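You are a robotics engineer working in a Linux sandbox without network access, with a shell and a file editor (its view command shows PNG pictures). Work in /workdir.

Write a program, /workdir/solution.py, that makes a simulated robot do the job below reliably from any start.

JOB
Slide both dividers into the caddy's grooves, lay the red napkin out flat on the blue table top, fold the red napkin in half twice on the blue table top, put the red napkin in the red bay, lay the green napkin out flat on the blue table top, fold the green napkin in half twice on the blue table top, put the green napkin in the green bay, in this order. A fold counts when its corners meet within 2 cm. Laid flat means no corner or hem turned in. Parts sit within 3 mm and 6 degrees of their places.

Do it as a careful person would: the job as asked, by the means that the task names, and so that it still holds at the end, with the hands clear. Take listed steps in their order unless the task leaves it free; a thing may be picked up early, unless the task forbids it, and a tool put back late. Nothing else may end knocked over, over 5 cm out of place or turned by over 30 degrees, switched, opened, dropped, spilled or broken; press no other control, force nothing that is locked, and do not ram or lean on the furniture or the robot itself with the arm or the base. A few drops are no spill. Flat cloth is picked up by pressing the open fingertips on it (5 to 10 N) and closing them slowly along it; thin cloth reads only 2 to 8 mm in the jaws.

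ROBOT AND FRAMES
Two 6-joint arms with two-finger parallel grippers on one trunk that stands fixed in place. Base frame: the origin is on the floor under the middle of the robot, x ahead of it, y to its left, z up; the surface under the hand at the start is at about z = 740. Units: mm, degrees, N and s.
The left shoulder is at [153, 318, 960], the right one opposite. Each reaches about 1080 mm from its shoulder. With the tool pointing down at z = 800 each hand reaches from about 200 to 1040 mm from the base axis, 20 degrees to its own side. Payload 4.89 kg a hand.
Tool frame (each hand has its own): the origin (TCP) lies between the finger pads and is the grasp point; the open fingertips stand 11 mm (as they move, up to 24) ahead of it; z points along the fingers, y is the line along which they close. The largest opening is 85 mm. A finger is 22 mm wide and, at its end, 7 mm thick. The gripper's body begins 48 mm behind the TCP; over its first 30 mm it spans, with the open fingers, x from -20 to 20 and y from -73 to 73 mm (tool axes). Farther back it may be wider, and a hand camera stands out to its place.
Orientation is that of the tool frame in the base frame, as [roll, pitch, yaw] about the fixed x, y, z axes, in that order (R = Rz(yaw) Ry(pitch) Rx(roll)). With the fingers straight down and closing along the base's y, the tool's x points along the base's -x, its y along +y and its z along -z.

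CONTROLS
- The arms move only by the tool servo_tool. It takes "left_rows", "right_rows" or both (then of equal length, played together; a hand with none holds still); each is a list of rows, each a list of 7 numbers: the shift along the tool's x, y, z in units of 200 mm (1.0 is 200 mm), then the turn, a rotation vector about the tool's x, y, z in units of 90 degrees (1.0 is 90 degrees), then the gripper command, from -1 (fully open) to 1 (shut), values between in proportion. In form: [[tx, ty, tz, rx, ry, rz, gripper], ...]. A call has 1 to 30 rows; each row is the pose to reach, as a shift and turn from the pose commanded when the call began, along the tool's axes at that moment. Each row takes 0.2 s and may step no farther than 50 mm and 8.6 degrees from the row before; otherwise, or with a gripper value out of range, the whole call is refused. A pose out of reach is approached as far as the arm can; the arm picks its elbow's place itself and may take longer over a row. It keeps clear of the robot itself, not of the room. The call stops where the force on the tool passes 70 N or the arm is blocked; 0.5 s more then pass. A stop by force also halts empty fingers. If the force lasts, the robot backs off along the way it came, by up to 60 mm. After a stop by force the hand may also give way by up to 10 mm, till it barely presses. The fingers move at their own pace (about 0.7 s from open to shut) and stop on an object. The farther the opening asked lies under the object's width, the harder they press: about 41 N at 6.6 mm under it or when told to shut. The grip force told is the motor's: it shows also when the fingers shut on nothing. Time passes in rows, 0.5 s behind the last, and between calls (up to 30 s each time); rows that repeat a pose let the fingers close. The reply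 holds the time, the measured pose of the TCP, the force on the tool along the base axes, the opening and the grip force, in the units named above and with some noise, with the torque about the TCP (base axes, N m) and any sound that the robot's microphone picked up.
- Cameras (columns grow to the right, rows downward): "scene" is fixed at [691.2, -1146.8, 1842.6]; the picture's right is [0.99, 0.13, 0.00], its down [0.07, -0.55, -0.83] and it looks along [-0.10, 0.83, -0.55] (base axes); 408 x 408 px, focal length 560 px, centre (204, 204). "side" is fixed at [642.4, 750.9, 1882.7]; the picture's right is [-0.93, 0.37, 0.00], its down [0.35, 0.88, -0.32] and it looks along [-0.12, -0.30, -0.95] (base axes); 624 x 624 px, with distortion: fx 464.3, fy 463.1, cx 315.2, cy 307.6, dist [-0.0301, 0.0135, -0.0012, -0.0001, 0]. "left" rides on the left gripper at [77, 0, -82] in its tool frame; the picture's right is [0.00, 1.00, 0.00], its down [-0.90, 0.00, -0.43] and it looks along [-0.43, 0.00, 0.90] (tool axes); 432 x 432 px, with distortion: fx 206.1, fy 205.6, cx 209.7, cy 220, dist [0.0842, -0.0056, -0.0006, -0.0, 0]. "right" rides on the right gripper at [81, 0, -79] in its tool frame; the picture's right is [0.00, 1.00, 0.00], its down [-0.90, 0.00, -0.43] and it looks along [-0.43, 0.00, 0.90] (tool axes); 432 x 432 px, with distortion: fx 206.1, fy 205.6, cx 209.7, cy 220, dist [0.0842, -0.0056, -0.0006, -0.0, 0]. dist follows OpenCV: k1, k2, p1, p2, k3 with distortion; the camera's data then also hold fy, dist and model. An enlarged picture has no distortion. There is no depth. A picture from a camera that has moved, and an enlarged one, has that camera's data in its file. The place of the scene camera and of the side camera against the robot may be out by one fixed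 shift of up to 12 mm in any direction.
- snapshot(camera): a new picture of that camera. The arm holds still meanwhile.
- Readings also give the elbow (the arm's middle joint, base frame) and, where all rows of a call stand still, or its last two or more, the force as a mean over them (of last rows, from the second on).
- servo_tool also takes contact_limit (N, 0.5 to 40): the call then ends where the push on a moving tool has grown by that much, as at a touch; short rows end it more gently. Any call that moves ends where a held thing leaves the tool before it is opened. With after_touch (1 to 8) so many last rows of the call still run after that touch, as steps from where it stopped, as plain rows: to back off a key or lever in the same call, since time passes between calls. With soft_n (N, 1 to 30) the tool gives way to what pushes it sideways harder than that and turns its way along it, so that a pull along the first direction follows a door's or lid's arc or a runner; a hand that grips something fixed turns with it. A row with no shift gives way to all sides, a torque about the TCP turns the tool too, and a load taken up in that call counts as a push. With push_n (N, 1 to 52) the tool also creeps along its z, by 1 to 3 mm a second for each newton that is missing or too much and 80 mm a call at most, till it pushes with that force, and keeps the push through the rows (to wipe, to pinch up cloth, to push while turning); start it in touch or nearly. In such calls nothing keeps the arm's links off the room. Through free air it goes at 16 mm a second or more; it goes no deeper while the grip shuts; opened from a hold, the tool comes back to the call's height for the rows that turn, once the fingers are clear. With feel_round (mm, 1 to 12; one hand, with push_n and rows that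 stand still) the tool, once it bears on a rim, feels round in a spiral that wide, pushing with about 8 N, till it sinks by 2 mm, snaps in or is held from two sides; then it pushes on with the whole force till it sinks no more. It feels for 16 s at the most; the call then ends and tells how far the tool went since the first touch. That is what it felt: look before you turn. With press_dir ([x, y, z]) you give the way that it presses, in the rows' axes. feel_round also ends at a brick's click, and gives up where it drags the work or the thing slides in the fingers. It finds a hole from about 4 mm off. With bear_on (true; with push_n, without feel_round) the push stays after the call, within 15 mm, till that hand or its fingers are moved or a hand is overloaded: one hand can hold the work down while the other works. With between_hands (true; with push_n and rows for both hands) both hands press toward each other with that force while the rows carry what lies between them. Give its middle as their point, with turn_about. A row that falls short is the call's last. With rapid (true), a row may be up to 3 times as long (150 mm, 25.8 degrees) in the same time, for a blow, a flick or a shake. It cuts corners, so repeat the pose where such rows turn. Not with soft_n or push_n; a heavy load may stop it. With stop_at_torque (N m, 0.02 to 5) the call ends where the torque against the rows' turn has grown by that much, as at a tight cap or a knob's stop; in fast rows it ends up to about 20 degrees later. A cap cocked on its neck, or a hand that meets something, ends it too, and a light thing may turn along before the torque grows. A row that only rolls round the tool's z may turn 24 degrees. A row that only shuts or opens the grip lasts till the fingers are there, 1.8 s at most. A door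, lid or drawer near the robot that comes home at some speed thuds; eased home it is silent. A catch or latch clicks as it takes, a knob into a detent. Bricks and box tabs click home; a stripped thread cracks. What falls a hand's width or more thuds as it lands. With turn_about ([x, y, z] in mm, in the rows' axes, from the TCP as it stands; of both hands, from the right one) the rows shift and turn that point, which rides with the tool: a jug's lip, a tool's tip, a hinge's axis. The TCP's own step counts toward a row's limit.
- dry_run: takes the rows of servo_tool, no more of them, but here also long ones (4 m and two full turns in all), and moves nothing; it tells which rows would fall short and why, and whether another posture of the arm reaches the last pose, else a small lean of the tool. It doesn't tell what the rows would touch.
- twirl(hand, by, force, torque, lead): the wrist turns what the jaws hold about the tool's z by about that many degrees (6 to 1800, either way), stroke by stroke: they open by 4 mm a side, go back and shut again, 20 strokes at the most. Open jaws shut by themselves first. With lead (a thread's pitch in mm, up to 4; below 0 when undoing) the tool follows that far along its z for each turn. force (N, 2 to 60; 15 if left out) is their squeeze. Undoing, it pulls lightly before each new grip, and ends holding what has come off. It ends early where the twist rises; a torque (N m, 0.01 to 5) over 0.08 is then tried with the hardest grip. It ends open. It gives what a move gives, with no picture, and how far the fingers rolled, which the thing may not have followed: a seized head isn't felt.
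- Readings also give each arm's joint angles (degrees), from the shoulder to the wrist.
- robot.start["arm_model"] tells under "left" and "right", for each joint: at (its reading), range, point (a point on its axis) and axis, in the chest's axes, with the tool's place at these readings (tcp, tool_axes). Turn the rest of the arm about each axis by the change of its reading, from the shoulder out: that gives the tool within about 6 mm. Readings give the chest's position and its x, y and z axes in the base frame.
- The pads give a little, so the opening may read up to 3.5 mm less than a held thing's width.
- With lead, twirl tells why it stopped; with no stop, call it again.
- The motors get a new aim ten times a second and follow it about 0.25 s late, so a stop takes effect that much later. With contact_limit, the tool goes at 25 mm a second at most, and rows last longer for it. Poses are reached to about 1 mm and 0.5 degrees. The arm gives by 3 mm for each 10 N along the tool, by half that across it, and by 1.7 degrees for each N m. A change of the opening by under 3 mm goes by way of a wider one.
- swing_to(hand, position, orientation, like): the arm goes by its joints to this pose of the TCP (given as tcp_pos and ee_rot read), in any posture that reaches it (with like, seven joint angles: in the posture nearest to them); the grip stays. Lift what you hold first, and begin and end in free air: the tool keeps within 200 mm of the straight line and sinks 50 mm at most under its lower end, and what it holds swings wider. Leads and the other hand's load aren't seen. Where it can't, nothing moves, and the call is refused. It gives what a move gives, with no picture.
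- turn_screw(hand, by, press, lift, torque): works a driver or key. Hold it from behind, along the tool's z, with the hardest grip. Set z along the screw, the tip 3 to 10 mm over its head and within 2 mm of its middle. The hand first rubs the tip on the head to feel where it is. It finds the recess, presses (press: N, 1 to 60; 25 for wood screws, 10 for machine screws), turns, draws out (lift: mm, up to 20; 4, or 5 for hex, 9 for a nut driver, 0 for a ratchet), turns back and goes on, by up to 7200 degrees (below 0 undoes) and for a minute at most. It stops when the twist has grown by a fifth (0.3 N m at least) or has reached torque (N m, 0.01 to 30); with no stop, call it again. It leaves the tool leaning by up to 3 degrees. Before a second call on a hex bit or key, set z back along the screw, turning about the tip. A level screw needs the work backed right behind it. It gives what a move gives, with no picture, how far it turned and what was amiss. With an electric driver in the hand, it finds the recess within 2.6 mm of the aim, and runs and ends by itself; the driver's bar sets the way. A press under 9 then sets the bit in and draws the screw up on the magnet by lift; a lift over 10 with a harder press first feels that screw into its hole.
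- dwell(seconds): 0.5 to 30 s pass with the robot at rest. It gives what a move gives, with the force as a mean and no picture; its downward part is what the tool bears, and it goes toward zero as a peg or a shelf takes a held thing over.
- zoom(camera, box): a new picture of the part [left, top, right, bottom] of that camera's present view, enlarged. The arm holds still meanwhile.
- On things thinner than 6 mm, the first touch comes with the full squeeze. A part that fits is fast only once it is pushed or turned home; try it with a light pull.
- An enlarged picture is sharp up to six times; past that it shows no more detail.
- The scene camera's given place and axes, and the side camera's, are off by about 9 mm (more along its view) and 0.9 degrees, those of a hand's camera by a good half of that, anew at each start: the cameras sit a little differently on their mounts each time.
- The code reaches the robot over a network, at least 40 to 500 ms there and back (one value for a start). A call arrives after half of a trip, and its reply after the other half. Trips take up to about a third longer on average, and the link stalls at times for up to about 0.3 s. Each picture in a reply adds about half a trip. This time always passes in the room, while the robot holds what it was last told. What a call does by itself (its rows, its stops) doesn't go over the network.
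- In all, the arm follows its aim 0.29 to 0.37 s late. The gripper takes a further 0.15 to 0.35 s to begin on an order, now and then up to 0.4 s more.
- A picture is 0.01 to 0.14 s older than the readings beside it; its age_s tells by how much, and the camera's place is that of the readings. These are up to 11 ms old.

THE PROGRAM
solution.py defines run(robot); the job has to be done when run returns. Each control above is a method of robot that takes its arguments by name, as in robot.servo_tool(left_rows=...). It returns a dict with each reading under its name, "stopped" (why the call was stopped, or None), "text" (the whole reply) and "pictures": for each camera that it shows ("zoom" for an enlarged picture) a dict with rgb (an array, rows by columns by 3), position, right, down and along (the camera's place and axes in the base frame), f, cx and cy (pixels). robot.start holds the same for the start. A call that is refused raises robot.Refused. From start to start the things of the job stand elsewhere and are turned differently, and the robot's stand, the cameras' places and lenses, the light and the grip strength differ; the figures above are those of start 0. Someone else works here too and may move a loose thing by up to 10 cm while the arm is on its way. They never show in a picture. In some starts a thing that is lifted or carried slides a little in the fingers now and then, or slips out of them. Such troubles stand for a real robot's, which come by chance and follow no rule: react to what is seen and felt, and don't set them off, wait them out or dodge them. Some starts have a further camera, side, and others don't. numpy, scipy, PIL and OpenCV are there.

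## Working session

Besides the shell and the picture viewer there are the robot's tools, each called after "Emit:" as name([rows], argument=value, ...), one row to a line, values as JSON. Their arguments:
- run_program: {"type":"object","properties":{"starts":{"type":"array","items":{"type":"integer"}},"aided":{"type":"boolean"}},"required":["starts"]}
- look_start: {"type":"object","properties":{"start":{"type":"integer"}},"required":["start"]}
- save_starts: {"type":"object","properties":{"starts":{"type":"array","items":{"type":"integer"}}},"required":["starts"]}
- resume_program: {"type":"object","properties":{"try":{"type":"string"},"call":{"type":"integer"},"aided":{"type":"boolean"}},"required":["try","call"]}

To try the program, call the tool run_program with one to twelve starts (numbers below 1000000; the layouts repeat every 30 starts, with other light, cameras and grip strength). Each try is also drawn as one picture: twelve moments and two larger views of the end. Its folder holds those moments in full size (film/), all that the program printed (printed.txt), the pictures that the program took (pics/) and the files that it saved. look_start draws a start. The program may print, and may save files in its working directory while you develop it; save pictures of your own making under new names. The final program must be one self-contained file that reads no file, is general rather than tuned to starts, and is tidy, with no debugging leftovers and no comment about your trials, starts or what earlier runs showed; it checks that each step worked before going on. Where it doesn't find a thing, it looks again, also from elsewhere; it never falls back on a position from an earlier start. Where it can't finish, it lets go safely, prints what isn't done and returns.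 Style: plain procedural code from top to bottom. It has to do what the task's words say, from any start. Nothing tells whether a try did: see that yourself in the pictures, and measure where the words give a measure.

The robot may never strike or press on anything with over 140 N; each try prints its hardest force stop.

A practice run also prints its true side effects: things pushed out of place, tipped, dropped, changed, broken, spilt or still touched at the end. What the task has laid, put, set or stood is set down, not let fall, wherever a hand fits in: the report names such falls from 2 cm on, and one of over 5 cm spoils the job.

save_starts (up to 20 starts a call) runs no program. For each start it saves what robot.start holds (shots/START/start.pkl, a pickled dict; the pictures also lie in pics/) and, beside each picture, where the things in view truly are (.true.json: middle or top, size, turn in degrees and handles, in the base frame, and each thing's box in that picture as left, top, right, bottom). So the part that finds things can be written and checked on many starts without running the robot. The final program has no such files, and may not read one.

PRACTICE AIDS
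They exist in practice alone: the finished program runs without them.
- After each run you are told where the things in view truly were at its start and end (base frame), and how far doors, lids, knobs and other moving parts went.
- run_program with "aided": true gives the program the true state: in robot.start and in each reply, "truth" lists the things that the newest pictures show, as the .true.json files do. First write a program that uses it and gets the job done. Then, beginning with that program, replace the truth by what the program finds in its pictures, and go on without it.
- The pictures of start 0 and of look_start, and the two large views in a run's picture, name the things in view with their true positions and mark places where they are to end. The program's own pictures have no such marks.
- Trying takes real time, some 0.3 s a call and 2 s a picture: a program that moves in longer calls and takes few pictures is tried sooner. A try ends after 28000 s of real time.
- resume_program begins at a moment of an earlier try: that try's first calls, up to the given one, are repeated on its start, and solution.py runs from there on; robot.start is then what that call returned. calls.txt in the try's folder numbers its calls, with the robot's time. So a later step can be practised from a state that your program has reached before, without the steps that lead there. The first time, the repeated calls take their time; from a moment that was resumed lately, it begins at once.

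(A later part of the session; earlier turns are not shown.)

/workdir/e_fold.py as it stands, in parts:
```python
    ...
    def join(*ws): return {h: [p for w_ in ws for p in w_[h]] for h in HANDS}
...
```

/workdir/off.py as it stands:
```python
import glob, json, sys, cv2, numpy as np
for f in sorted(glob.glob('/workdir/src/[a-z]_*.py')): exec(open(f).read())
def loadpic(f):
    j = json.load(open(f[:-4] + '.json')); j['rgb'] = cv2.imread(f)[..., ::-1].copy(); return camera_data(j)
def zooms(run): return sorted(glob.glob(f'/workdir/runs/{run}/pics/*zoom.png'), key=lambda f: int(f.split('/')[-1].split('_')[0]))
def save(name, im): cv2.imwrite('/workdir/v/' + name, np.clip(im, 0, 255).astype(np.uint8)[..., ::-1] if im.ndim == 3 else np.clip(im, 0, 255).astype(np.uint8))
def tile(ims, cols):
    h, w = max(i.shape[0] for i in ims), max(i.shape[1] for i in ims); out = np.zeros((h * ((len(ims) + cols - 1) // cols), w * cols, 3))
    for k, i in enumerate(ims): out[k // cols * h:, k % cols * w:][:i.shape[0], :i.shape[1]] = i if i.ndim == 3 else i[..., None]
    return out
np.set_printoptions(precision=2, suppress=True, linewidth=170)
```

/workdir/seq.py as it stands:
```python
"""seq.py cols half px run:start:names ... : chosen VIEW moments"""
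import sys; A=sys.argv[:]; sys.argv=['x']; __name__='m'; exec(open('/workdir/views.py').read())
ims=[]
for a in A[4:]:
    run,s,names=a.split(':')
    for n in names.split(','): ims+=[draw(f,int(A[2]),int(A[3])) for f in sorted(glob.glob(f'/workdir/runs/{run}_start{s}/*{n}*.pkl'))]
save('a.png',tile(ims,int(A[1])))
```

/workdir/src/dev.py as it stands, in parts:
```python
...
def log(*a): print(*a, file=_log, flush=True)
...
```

View /workdir/v/a.png

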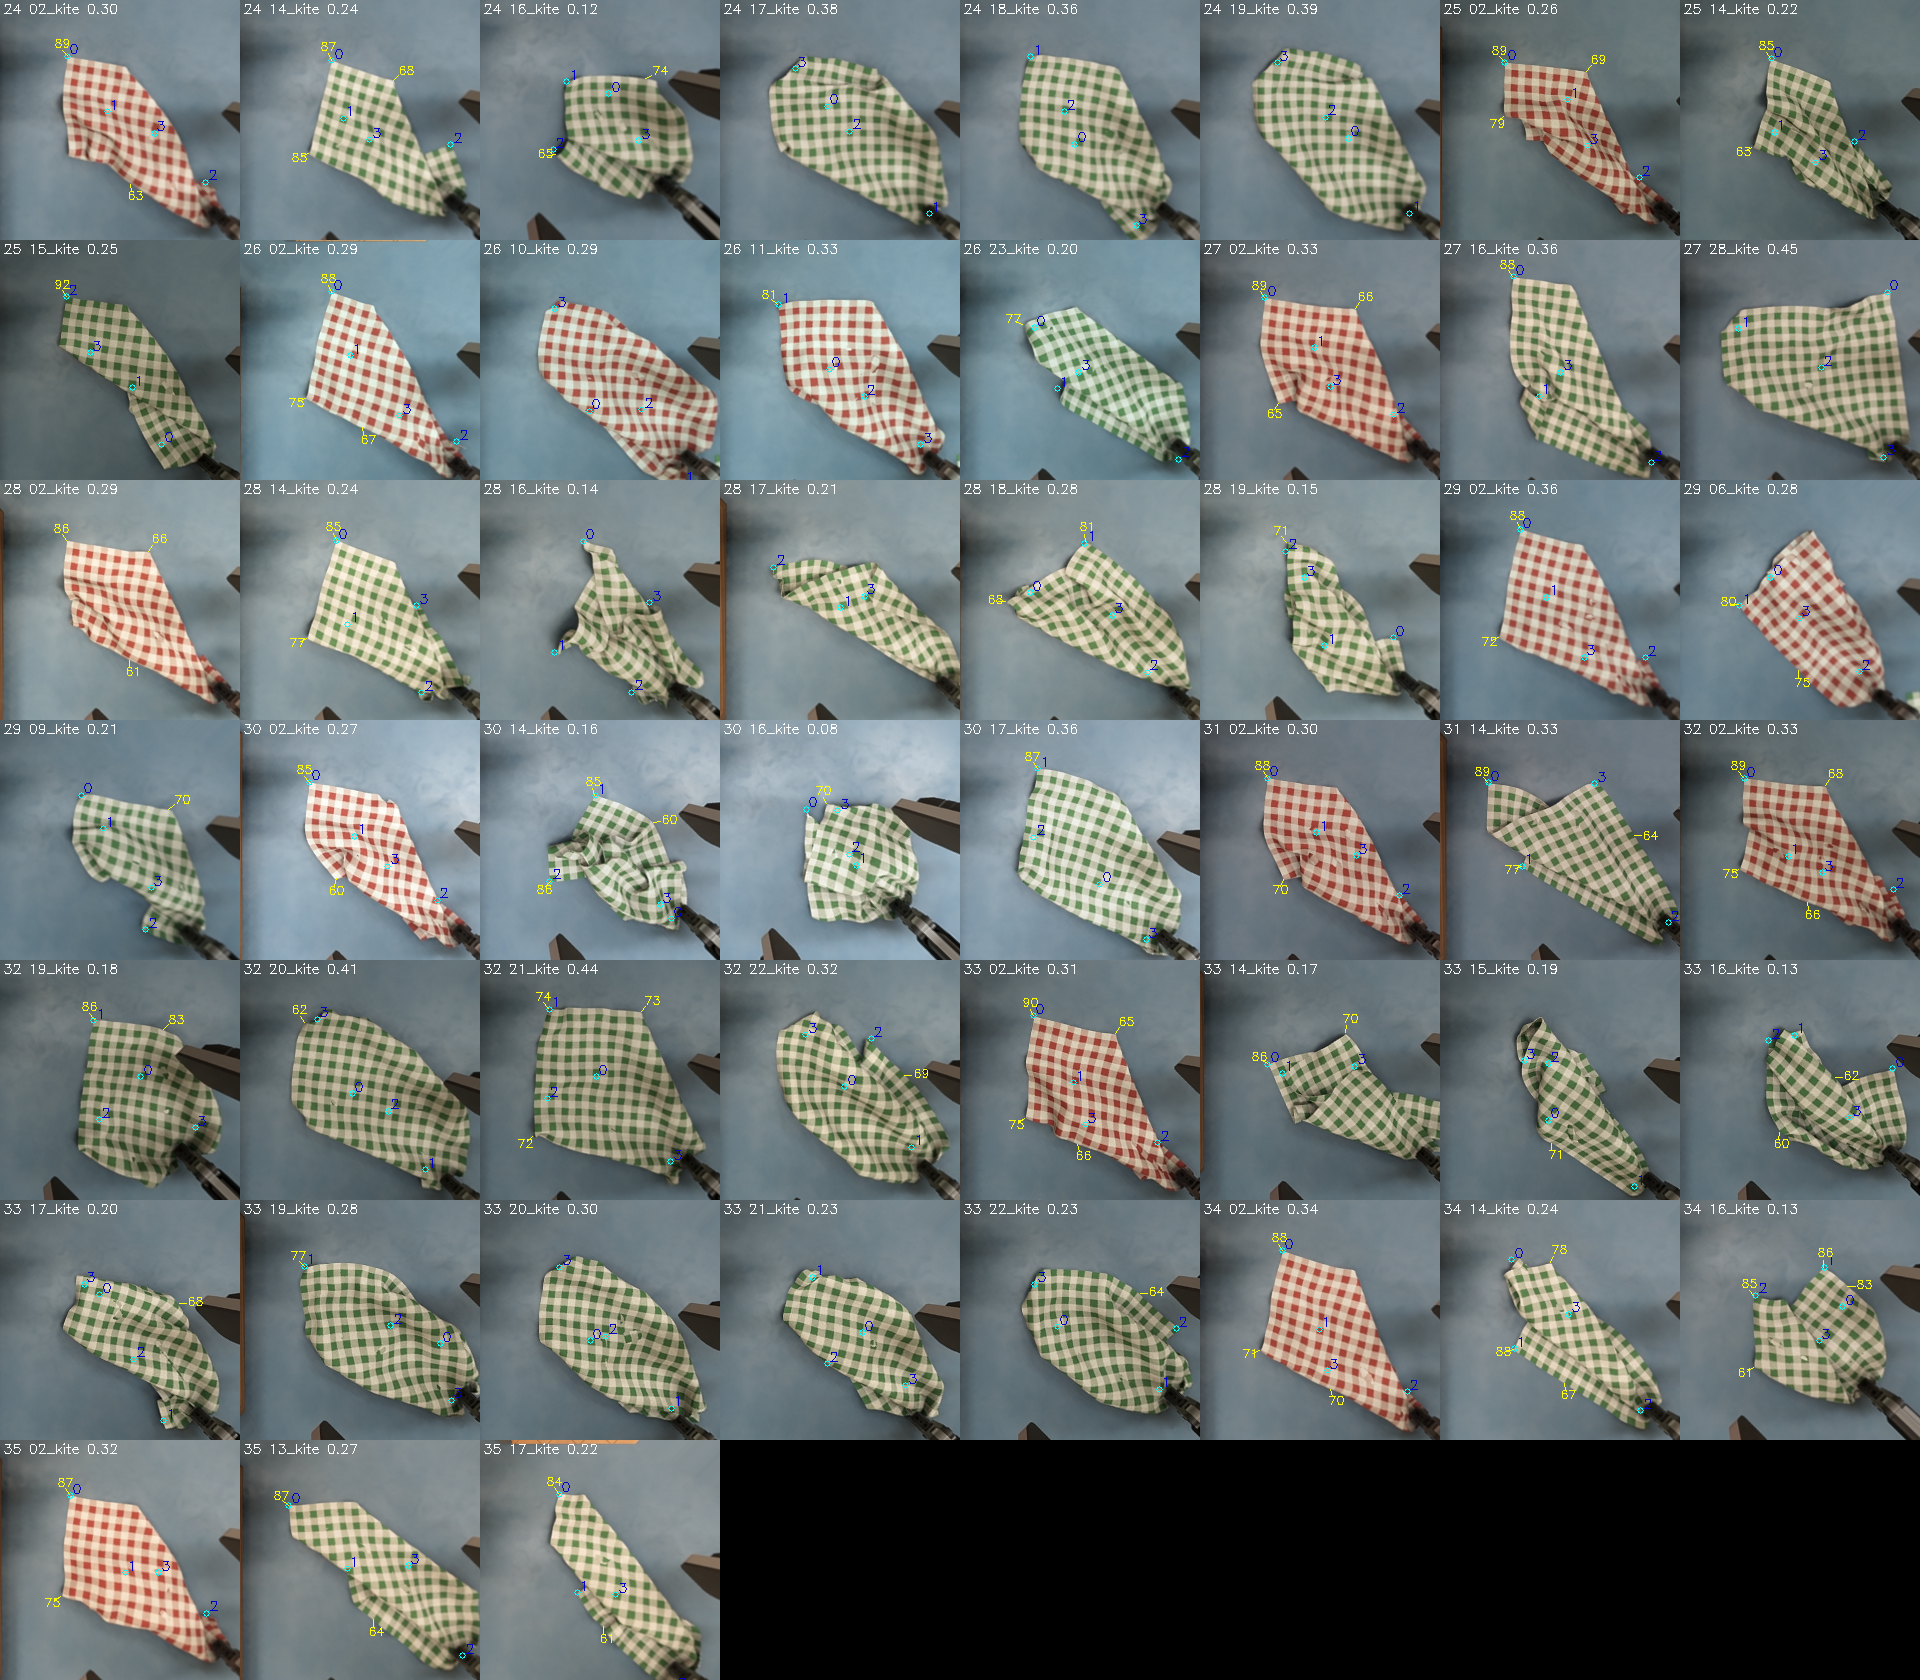

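```bash
cd /workdir && cat > st.py <<'E'
import sys,re,glob,numpy as np
starts=sys.argv[2:] or sorted((int(d.split('start')[1]) for d in glob.glob(f'/workdir/runs/{sys.argv[1]}_start*')))
for s in starts:
    for l in open(f'/workdir/runs/{sys.argv[1]}_start{s}/log.txt'):
        if l.startswith('VARIANT'): v=eval(l[8:]); head=f"#{s}{v['colour'][0]} "+str({k:v[k] for k in v if k not in('cap','tries','colour','tri','grab')})
        m=re.match(r'STATE (\d+) (.*?) (\[\[.*\]\]) ([\d.]+) ([\d.]+) (.*)',l)
        if m:
            if head: print(head); head=None
            c=np.array(eval(m[3])); c[:,2]-=741
            print('  %-8s'%m[2], ' '.join('%3d,%3d,%-3d'%tuple(p) for p in c), m[4] if float(m[4])<200 else '', m[6])
E
python3 st.py 048 24 25 30 31 33 34 35; python3 views.py 048 packet,bay 6 110 300
```

```text
#24r {'end lean': 0, 'slant': 35, 'w2': (84, 24)}
  hang 1   281,194,27  292,491,29  283,495,30  275,197,32   [2.0, 2.0]
  strip    388,193,0   388,495,0   388,497,0   389,197,1    []
  gathered 389,222,0   390,466,0   389,468,0   390,227,1    []
  shut     386,227,1   389,466,0   388,467,0   386,232,1    [4.3, 3.0]
  hang     388,341,24  392,344,25  384,350,29  386,342,34  11.0 [3.6, 3.0]
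  laid     391,365,3   392,364,2   393,368,0   401,367,2   10.0 [4.1, 3.0]
  packet   390,364,3   391,364,2   392,368,0   397,366,3   7.0 []
  scooped  389,364,3   385,365,3   386,369,0   397,365,4   12.0 [4.5]
  hang     439,351,76  445,344,50  461,347,56  432,355,86  42.0 [1.8]
  in       397,122,9   374,116,10  383,126,6   403,121,10  29.0 [2.1]
  bay      397,122,9   374,116,10  383,126,6   403,121,10  29.0 []
#25r {'end lean': 15, 'slant': 35, 'w2': (84, 24)}
  hang 1   280,200,27  290,493,30  292,499,33  258,208,32   [2.1, 1.9]
  strip    390,197,10  389,494,0   387,500,0   386,201,10   []
  gathered 391,227,10  390,465,0   387,471,0   388,230,10   []
  shut     389,232,10  389,465,0   386,470,0   381,239,9    [4.4, 3.0]
  hang     387,340,28  389,354,27  383,354,29  381,336,41  24.0 [3.1, 3.0]
  laid     395,367,12  394,366,2   391,370,2   405,376,11  18.0 [3.1, 3.0]
  packet   384,360,12  382,359,2   380,363,1   390,368,12  16.0 []
  scooped  380,360,12  378,358,2   376,362,1   389,365,10  16.0 [11.2]
  hang     428,288,1   451,277,0   439,333,57  389,337,92  126.0 [10.4]
  in       386, 60,15  426, 47,5   373, 67,27  394, 77,20  61.0 [10.4]
  bay      386, 60,15  426, 47,5   373, 67,27  394, 79,22  61.0 []
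#30r {'end lean': 0, 'slant': 25, 'w2': (84, 18)}
  hang 1   297,199,25  318,483,41  300,498,36  274,205,29   [1.8, 1.8]
  strip    386,196,0   392,496,0   389,501,0   387,200,5    []
  gathered 388,228,0   389,462,0   387,467,0   388,233,5    []
  shut     382,233,0   389,464,0   388,469,0   379,240,6    [3.4, 2.7]
  hang     385,341,27  394,343,28  384,349,28  382,331,41  22.0 [3.4, 2.7]
  laid     392,370,4   391,366,4   391,370,0   400,373,8   12.0 [3.4, 2.7]
  packet   392,369,4   391,366,4   391,370,0   399,372,8   11.0 []
  scooped  397,370,3   388,366,6   387,371,1   404,371,10  19.0 [2.9]
  hang     421,364,88  433,331,60  437,351,60  408,360,97  53.0 [1.8]
  in       419,131,6   396, 97,17  398,106,8   421,130,12  42.0 [1.8]
  bay      419,132,6   397, 97,17  398,106,8   421,130,12  43.0 []
#31r {'end lean': 15, 'slant': 25, 'w2': (84, 18)}
  hang 1   283,197,28  294,489,28  289,491,31  252,202,34   [2.0, 2.1]
  strip    389,194,0   390,495,0   390,499,0   387,197,4    []
  gathered 389,226,0   391,462,0   390,465,0   387,229,3    []
  shut     384,229,1   401,466,0   401,468,0   382,233,4    [3.5, 4.4]
  hang     391,341,23  411,343,27  411,347,30  393,320,35  33.0 [3.5, 4.4]
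  laid     388,365,1   390,348,0   391,344,0   393,366,5   23.0 [3.5, 4.2]
  packet   380,364,0   384,345,0   385,341,0   382,365,4   25.0 []
  scooped  390,360,2   386,344,1   387,342,0   393,360,5   20.0 [3.3]
  hang     435,349,87  437,340,86  446,347,87  430,352,91  17.0 [2.6]
  in       400,118,8   398,106,6   402,112,6   401,120,12  16.0 [2.6]
  bay      399,118,8   398,106,6   402,112,6   400,120,12  15.0 []
#33r {'end lean': 15, 'slant': 35, 'w2': (70, 22)}
  hang 1   272,195,22  294,492,25  285,495,28  264,199,21   [2.1, 1.9]
  strip    387,189,0   391,493,0   390,494,0   386,193,1    []
  gathered 390,210,0   393,470,0   393,472,0   390,215,1    []
  shut     398,211,0   389,462,0   387,463,1   394,220,1    [2.7, 2.4]
  hang     406,346,16  389,342,37  385,342,41  393,339,34  33.0 [2.7, 2.4]
  laid     389,360,0   421,383,1   420,385,0   402,366,2   40.0 [2.7, 2.4]
  packet   381,353,0   416,378,1   415,381,0   392,358,1   44.0 []
  scooped  386,354,0   415,379,1   415,381,0   396,360,2   40.0 [3.3]
  hang     448,339,66  443,344,75  440,347,78  436,347,77  18.0 [3.0]
  in       383,103,7   395,112,6   404,117,6   390,104,8   25.0 [3.0]
  bay      384,103,7   396,112,6   405,117,6   390,104,8   25.0 []
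#34r {'end lean': 0, 'slant': 25, 'w2': (70, 22)}
  hang 1   293,198,29  305,487,38  298,496,34  283,200,30   [2.3, 2.1]
  strip    389,194,0   394,495,0   393,500,0   390,197,2    []
  gathered 393,216,0   394,471,0   392,476,0   393,219,2    []
  shut     390,215,0   401,462,0   398,465,0   386,224,3    [2.6, 5.6]
  hang     386,328,18  402,335,39  394,334,42  390,329,35  27.0 [2.6, 2.5]
  laid     388,379,0   413,366,1   412,370,0   407,382,3   28.0 [2.6, 2.5]
  packet   388,379,0   414,366,1   413,370,0   406,381,4   29.0 []
  scooped  386,376,0   411,366,1   411,371,0   406,377,4   27.0 [3.6]
  hang     453,355,54  459,357,86  470,361,82  453,362,79  33.0 [2.5]
  in       370,113,6   403,112,7   400,114,6   392,121,9   33.0 [2.5]
  bay      369,113,6   403,113,7   400,114,6   392,121,9   34.0 []
#35r {'end lean': 15, 'slant': 25, 'w2': (70, 22)}
  hang 1   284,198,28  294,488,30  293,491,32  258,201,38   [1.7, 2.0]
  strip    392,197,10  393,493,0   392,499,0   392,198,12   []
  gathered 394,221,10  395,472,0   394,477,0   394,222,11   []
  shut     399,221,10  408,464,0   405,467,0   396,227,11   [2.6, 2.9]
  hang     403,322,24  404,334,38  399,334,41  402,311,38  23.0 [2.6, 2.9]
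  laid     395,358,8   425,368,2   424,372,1   404,363,12  33.0 [2.6, 2.9]
  packet   381,352,8   414,363,1   413,368,1   390,357,11  36.0 []
  scooped  377,354,8   408,364,2   408,369,1   397,357,13  35.0 [1.5]
```

View /workdir/v/a.png

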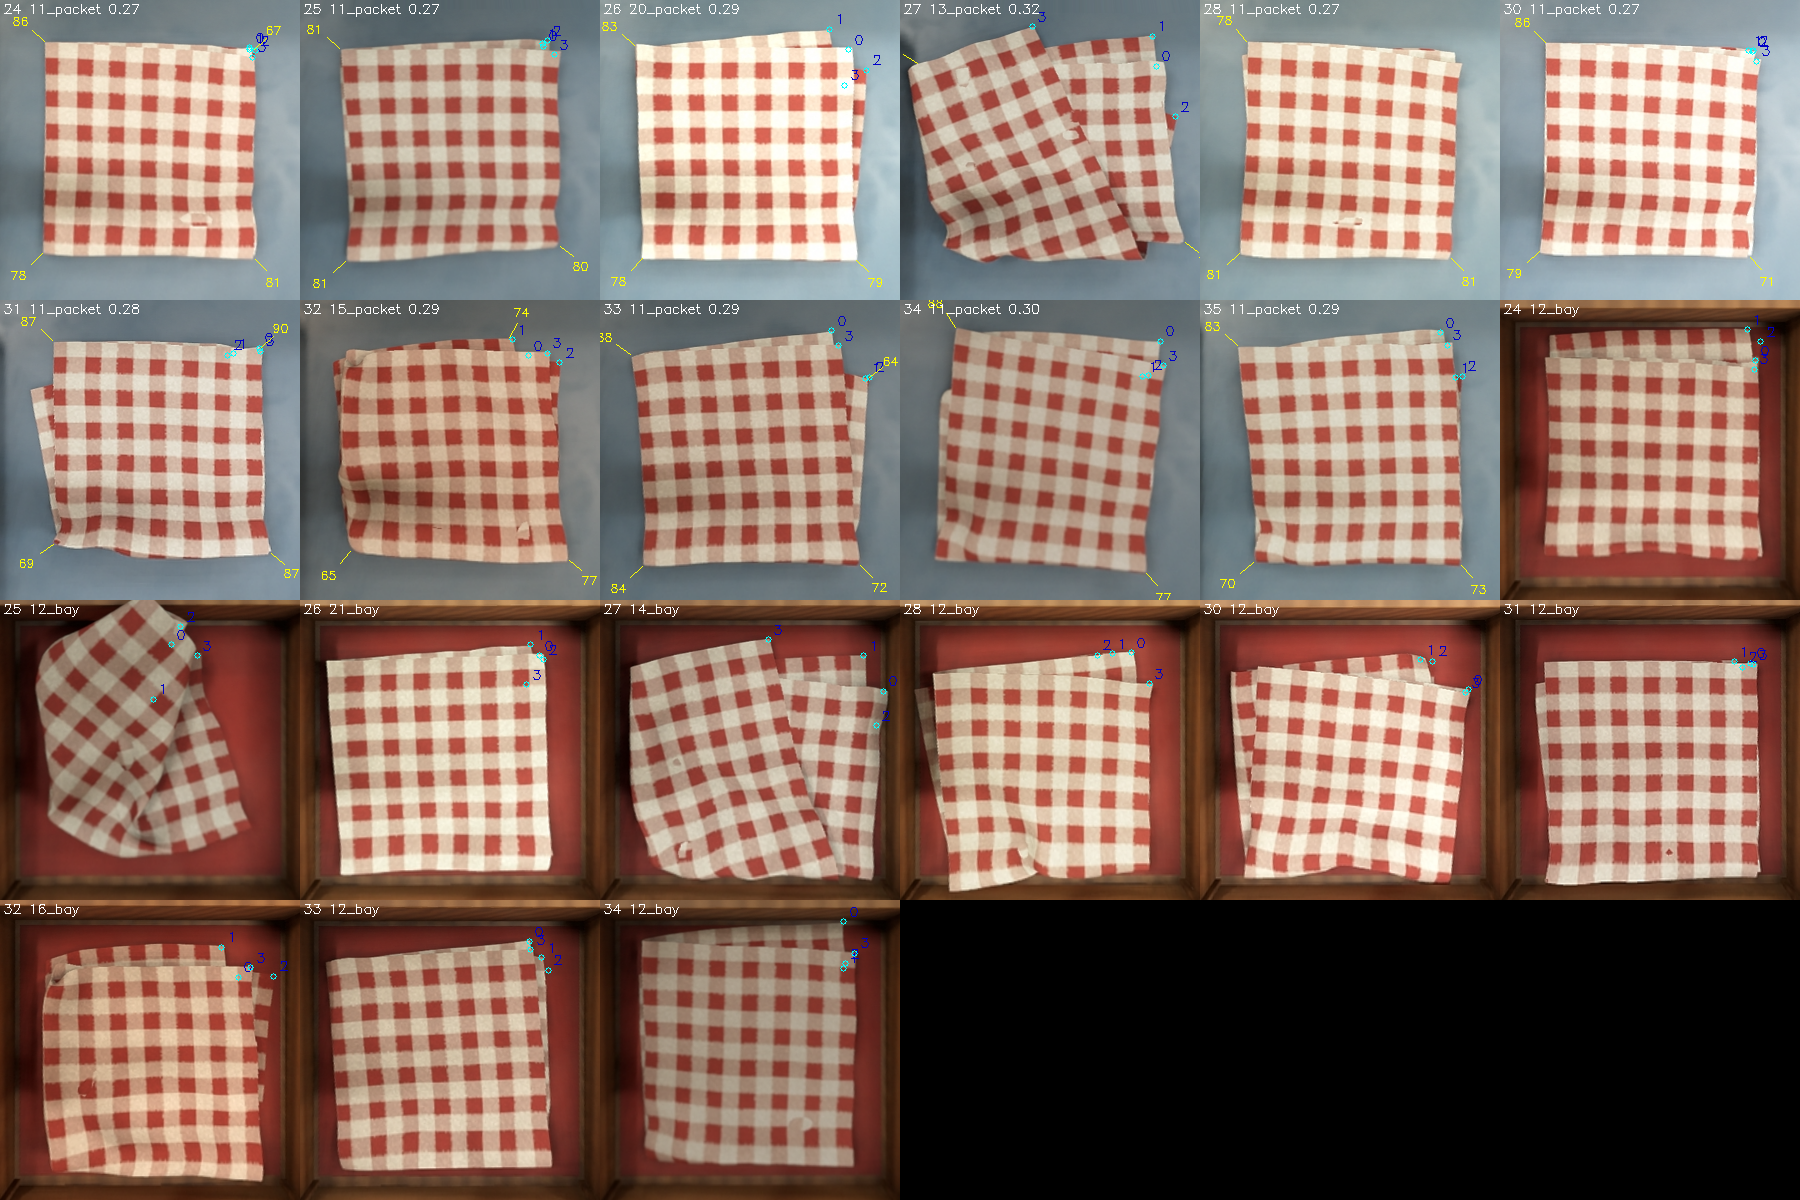

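```bash
cd /workdir && python3 seq.py 8 210 240 048:24:13_heap,03_tri 048:25:03_tri,16_tri,17_laid 048:26:03_tri,04_laid,12_tri,24_tri,25_laid 048:27:03_tri,04_laid,17_tri,18_laid,22_laid 048:28:03_tri 048:29:03_tri,04_laid 048:30:18_tri,19_laid 048:31:03_tri,15_tri,16_laid,19_laid 048:32:03_tri,04_laid 048:34:03_tri 048:35:14_tri,15_laid,18_tri,19_laid; python3 - <<'E'
from PIL import Image
a=Image.open('/workdir/start0/pics/000_scene.png').convert('RGB').resize((816,816),Image.LANCZOS); b=Image.open('/workdir/start0/pics/000_side.png').convert('RGB').resize((816,816),Image.LANCZOS)
c=Image.new('RGB',(1632,816)); c.paste(a,(0,0)); c.paste(b,(816,0)); c.save('/workdir/v/b.png')
E
```

```text
(no output)
```

View /workdir/v/a.png

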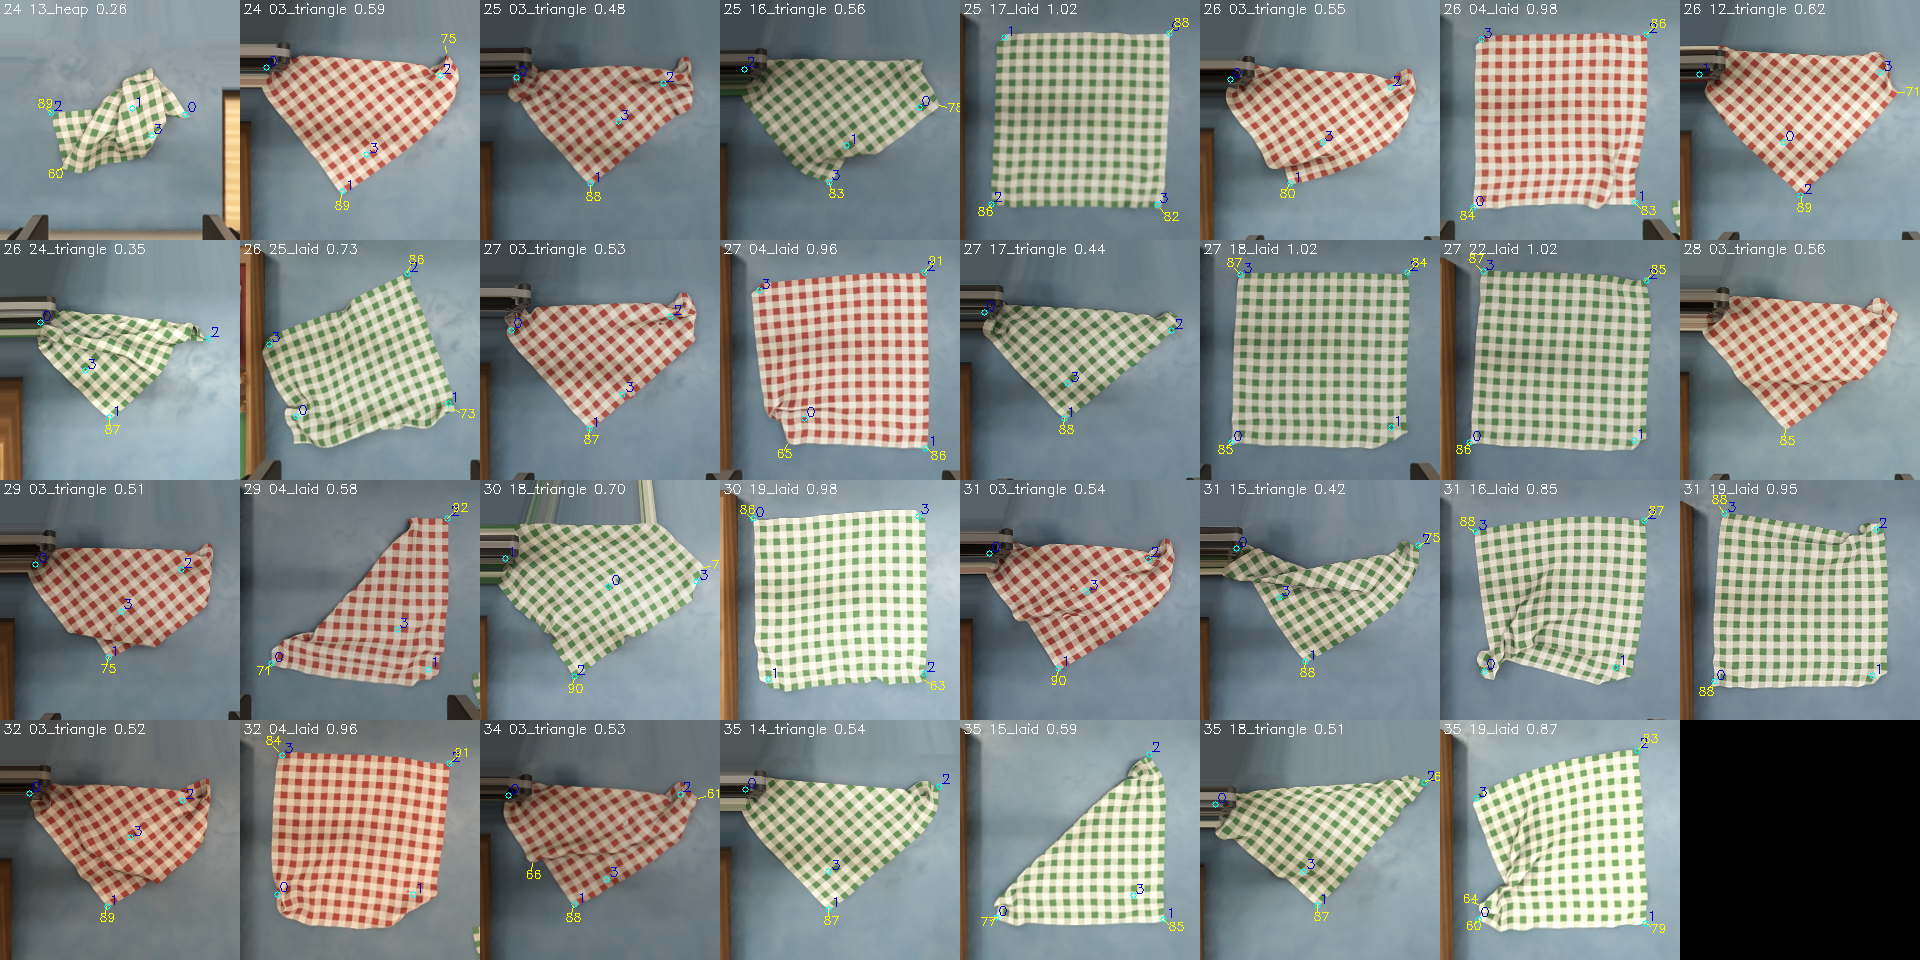

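View /workdir/v/b.png

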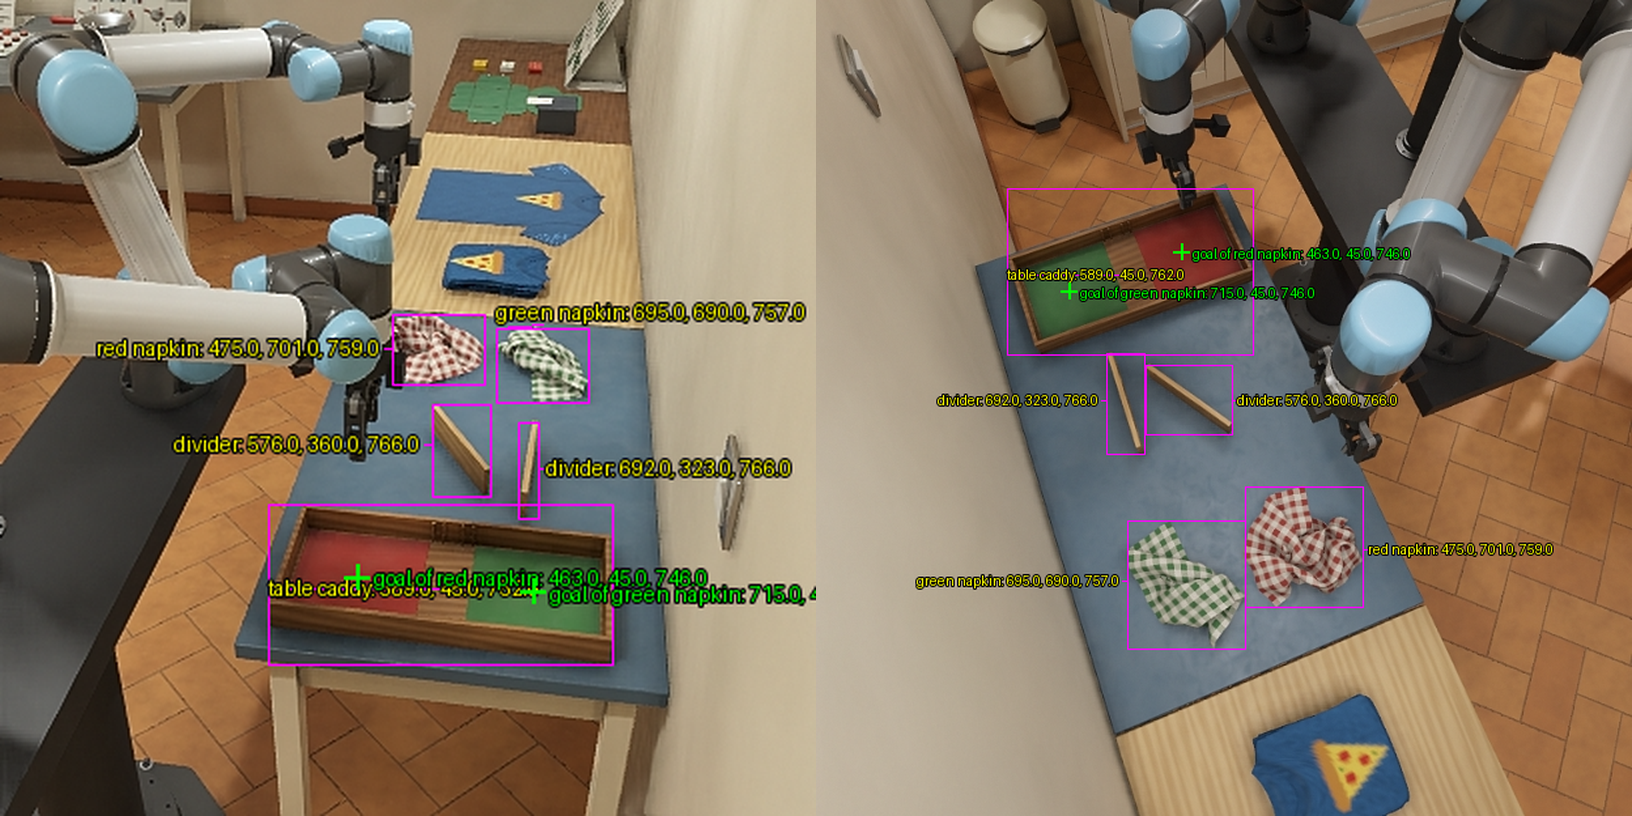

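```bash
cd /workdir && python3 corners.py 048 25 26 27 28 30 31 32 34 35
```

```text
(no output)
```

View /workdir/v/a.png

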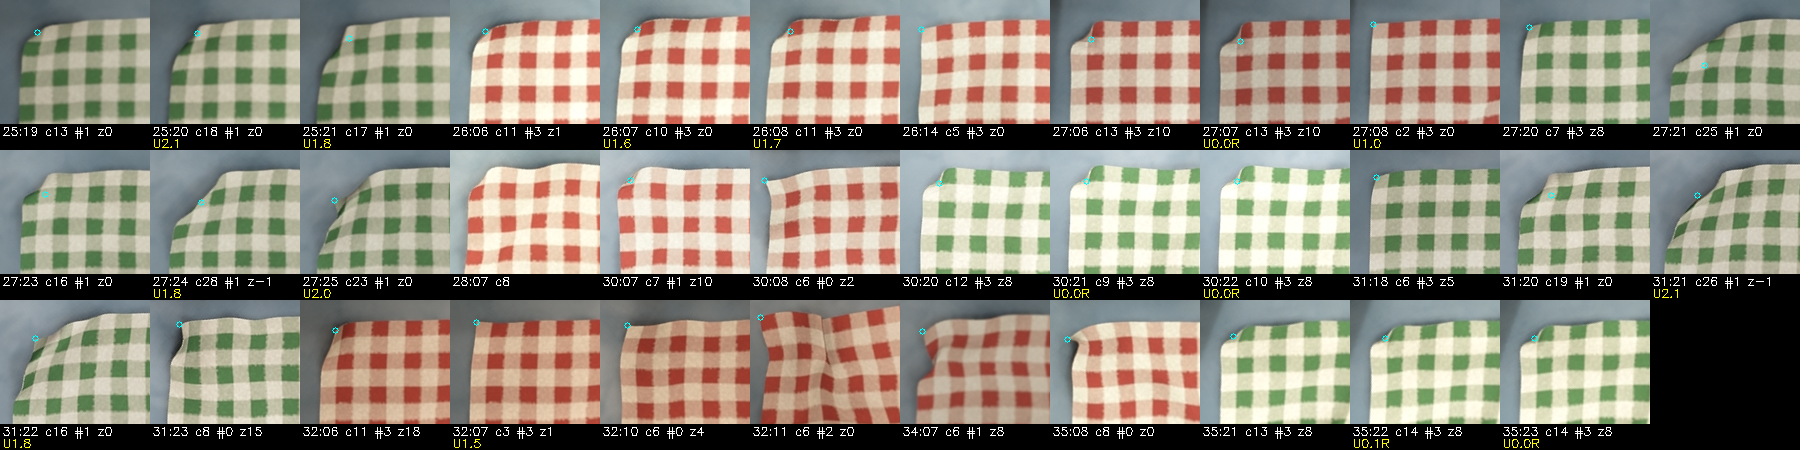

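```bash
cd /workdir && for r in 046 047; do python3 brief.py $r | grep -A3 '^#[0-9]*g' | grep -v '^--' | awk '/^#[0-9]+r/{p=0} /^#[0-9]+g/{p=1} p' | cut -c1-330; done; sed -n 1,40p kin.py
```

```text
#0g 16_heap@484:.26 p6.6 17_kite:.13 p0.3 p1.9 18_tria:.59 p2.1 19_laid:.99 c4 c5 U0.0 R c5 c1 c11 U1.6 c11 R c17 U1.9 c18 
     28_heap@744:.98 p1.4 29_kite:.29 PUT 
     30_heap@789:.58 p1.7 31_kite:.13 PUT PUT
#3g 16_heap@516:.26 p6.3 17_kite:.14 p5.3 18_tria:.52 p2.1 STOP:slip 19_laid:.98 c8 U0.0 R c4 c13 U1.7 c2 c1 c1 26_flat:.99 p1.8/1.8 27_stri@727:.51 <5,29> p5.3/12.3 28_pack:.3 <<40>> 29_bay:None <<77>>
#5g 22_heap@638:.26 p4.7 23_kite:.13 p1.0 p1.9 24_tria:.59 p3.9 25_laid:.88 c1 c7 U1.5 c16 R c11 U1.5 c15 
     31_heap@828:.89 STOP:force p0.3 p2.1 32_kite:.16 p3.5
#6g 29_heap@801:.26 p4.3 30_kite:.16 p1.3 STOP:slip PUT 
     31_heap@876:.22 p2.1
#8g 13_heap@486:.26 p5.2 14_kite:.09 p4.2 15_tria:.58 p2.1 16_laid:.85 c10 U0.0 R c2 c12 U0.9 c2 c2 c6 U1.2 c23 R c17 U1.2 c15 
     26_heap@794:.91 p1.5 27_kite:.33 p2.2 28_tria:.63 p0.0 p2.1
#11g 13_heap@452:.26 p0.0 p8.3 14_kite:.08 PUT 
     15_heap@515:.33 p1.4 16_kite:.18 p0.0 p1.6 17_tria:.53 p1.4 18_laid:.86 c3 c24 U1.4 cNone 
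     22_heap@661:.91 STOP:force p0.0 p0.1 p0.0 PUT PUT
#12g 15_heap@507:.26 p4.6 16_kite:.16 p1.5 17_tria:.29 PUT 
     18_heap@592:.35 p0.0 p0.0 p8.0 19_kite:.26 p1.6 20_tria:.75 STOP:reach leftthe arm would meet the oth PUT STOP:reach rightthe arm would meet the ot STOP:reach rightthe arm would meet the ot
#13g 16_heap@561:.27 p3.9 17_kite:.17 p3.8 18_tria:.33 PUT 
     19_heap@643:.34 p2.9 20_kite:.04 PUT
#14g 15_heap@429:.26 p3.7 16_kite:.19 p1.6 17_tria:.56 p2.1 18_laid:1.0 c6 c15 R c15 R c15 c2 c10 R c5 26_flat:1.01 p2.4/1.9 27_stri@644:.52 <9,24> STOP:slip 28_pack:.27 <<30>> 29_bay:None <<68>>
#15g 06_heap@357:.26 p3.6 STOP:slip STOP:slip 07_kite:.13 p0.9 p2.0 08_tria:.55 p1.4 STOP:reach rightthe arm would meet the ot PUT STOP:reach leftthe arm would meet the oth 
     09_heap@476:.64 p1.6 10_kite:.32 PUT
#16g 14_heap@454:.26 p5.6 15_kite:.14 p1.7 16_tria:.22 PUT 
     17_heap@534:.26 p0.0 p1.7 18_kite:.23 p0.2 p1.8 19_tria:.58 p1.7 20_laid:1.02 c4 c4 c1 c1 25_flat:1.02 p2.0/2.2 26_stri@712:.53 <5,7> 27_pack:.27 <<21>> 28_bay:None <<22>>
#17g 14_heap@466:.26 p0.0 p2.5 15_kite:.22 p0.9 p2.4 16_tria:.52 p1.8 17_laid:.96 c24 R c26 R c23 c12 R c12 R c12 c1 c9 26_flat:.96 p2.1/3.4 27_stri@739:.54 <32,39> 28_pack:.27 <<57>> 29_bay:None <<91>>
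#18g 06_heap@368:.26 p0.3 p2.5 07_kite:.1 p8.0 08_tria:.26 PUT 
     09_heap@473:.31 p0.2 p2.3 10_kite:.18 p2.2 11_tria:.51 p2.0 12_laid:1.01 c2 c18 R c19 R c19 c0 c3 19_flat:1.02 p2.1/1.9 20_stri@696:.52 <3,33> 21_pack:.29 <<42>> 22_bay:None <<50>>
#19g 13_heap@422:.26 p6.5 14_kite:.08 PUT 
     15_heap@477:.3 p0.5 p1.8 16_kite:.15 p0.8 p1.5 17_tria:.51 p2.3 18_laid:.59
#20g 16_heap@470:.26 p0.0 p4.4 17_kite:.14 p2.2 18_tria:.24 PUT 
     19_heap@561:.25 p8.4 20_kite:.28 p2.3 21_tria:.56 p0.0 p4.8 22_laid:.92
#21g 15_heap@417:.26 p3.8 16_kite:.07 PUT 
     17_heap@461:.28 p1.9 18_kite:.08 p2.1 19_tria:.49 p2.1 20_laid:.75
#22g 06_heap@398:.26 p6.8 07_kite:.12 p5.3 08_tria:.23 PUT 
     09_heap@479:.24 p0.0 p0.0 p0.0 PUT
#23g 05_heap@395:.26 p4.5 06_kite:.1 PUT 
     07_heap@452:.36 p1.9 08_kite:.19 p2.1 09_tria:.49 p0.0 p1.5 10_laid:1.0 c16 R c9 U1.9 c16 c1 c7 c4 17_flat:1.0 p0.1/1.9 p1.1 18_stri@679:.51 <3,22> 19_pack:.27 <<27>> 20_bay:None <<44>>
import numpy as np, pickle
from scipy.spatial.transform import Rotation as Rot
from scipy.optimize import least_squares
M=pickle.load(open('/workdir/shots/0/start.pkl','rb'))['arm_model']
def fk(h,q):
    m=M[h]; R=np.eye(3); t=np.zeros(3); pts=[]
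    for i in range(7):
        p=np.array(m['point'][i]); pts.append(R@p+t+[0,0,960])
        Q=Rot.from_rotvec(np.array(m['axis'][i])*np.radians(q[i]-m['at'][i])).as_matrix()
        t=t+R@(p-Q@p); R=R@Q
    return R@m['tcp']+t+[0,0,960], R@np.array(m['tool_axes']).T, np.array(pts)
def ik(h,p,R,q0=None):
    m=M[h]; idx=[0,1,3,4,5,6]; q=np.array(m['at'] if q0 is None else q0,float)
    lo,hi=np.array(m['range'])[idx].T; lo[-1]=-400; hi[-1]=400
    def f(x):
        q[idx]=x; a,B,_=fk(h,q); return np.r_[a-p,Rot.from_matrix(B.T@R).as_rotvec()*300]
    s=least_squares(f,q[idx].copy(),bounds=(lo,hi)); q[idx]=s.x
    return q.copy(),np.linalg.norm(s.fun),fk(h,q)[2]
```

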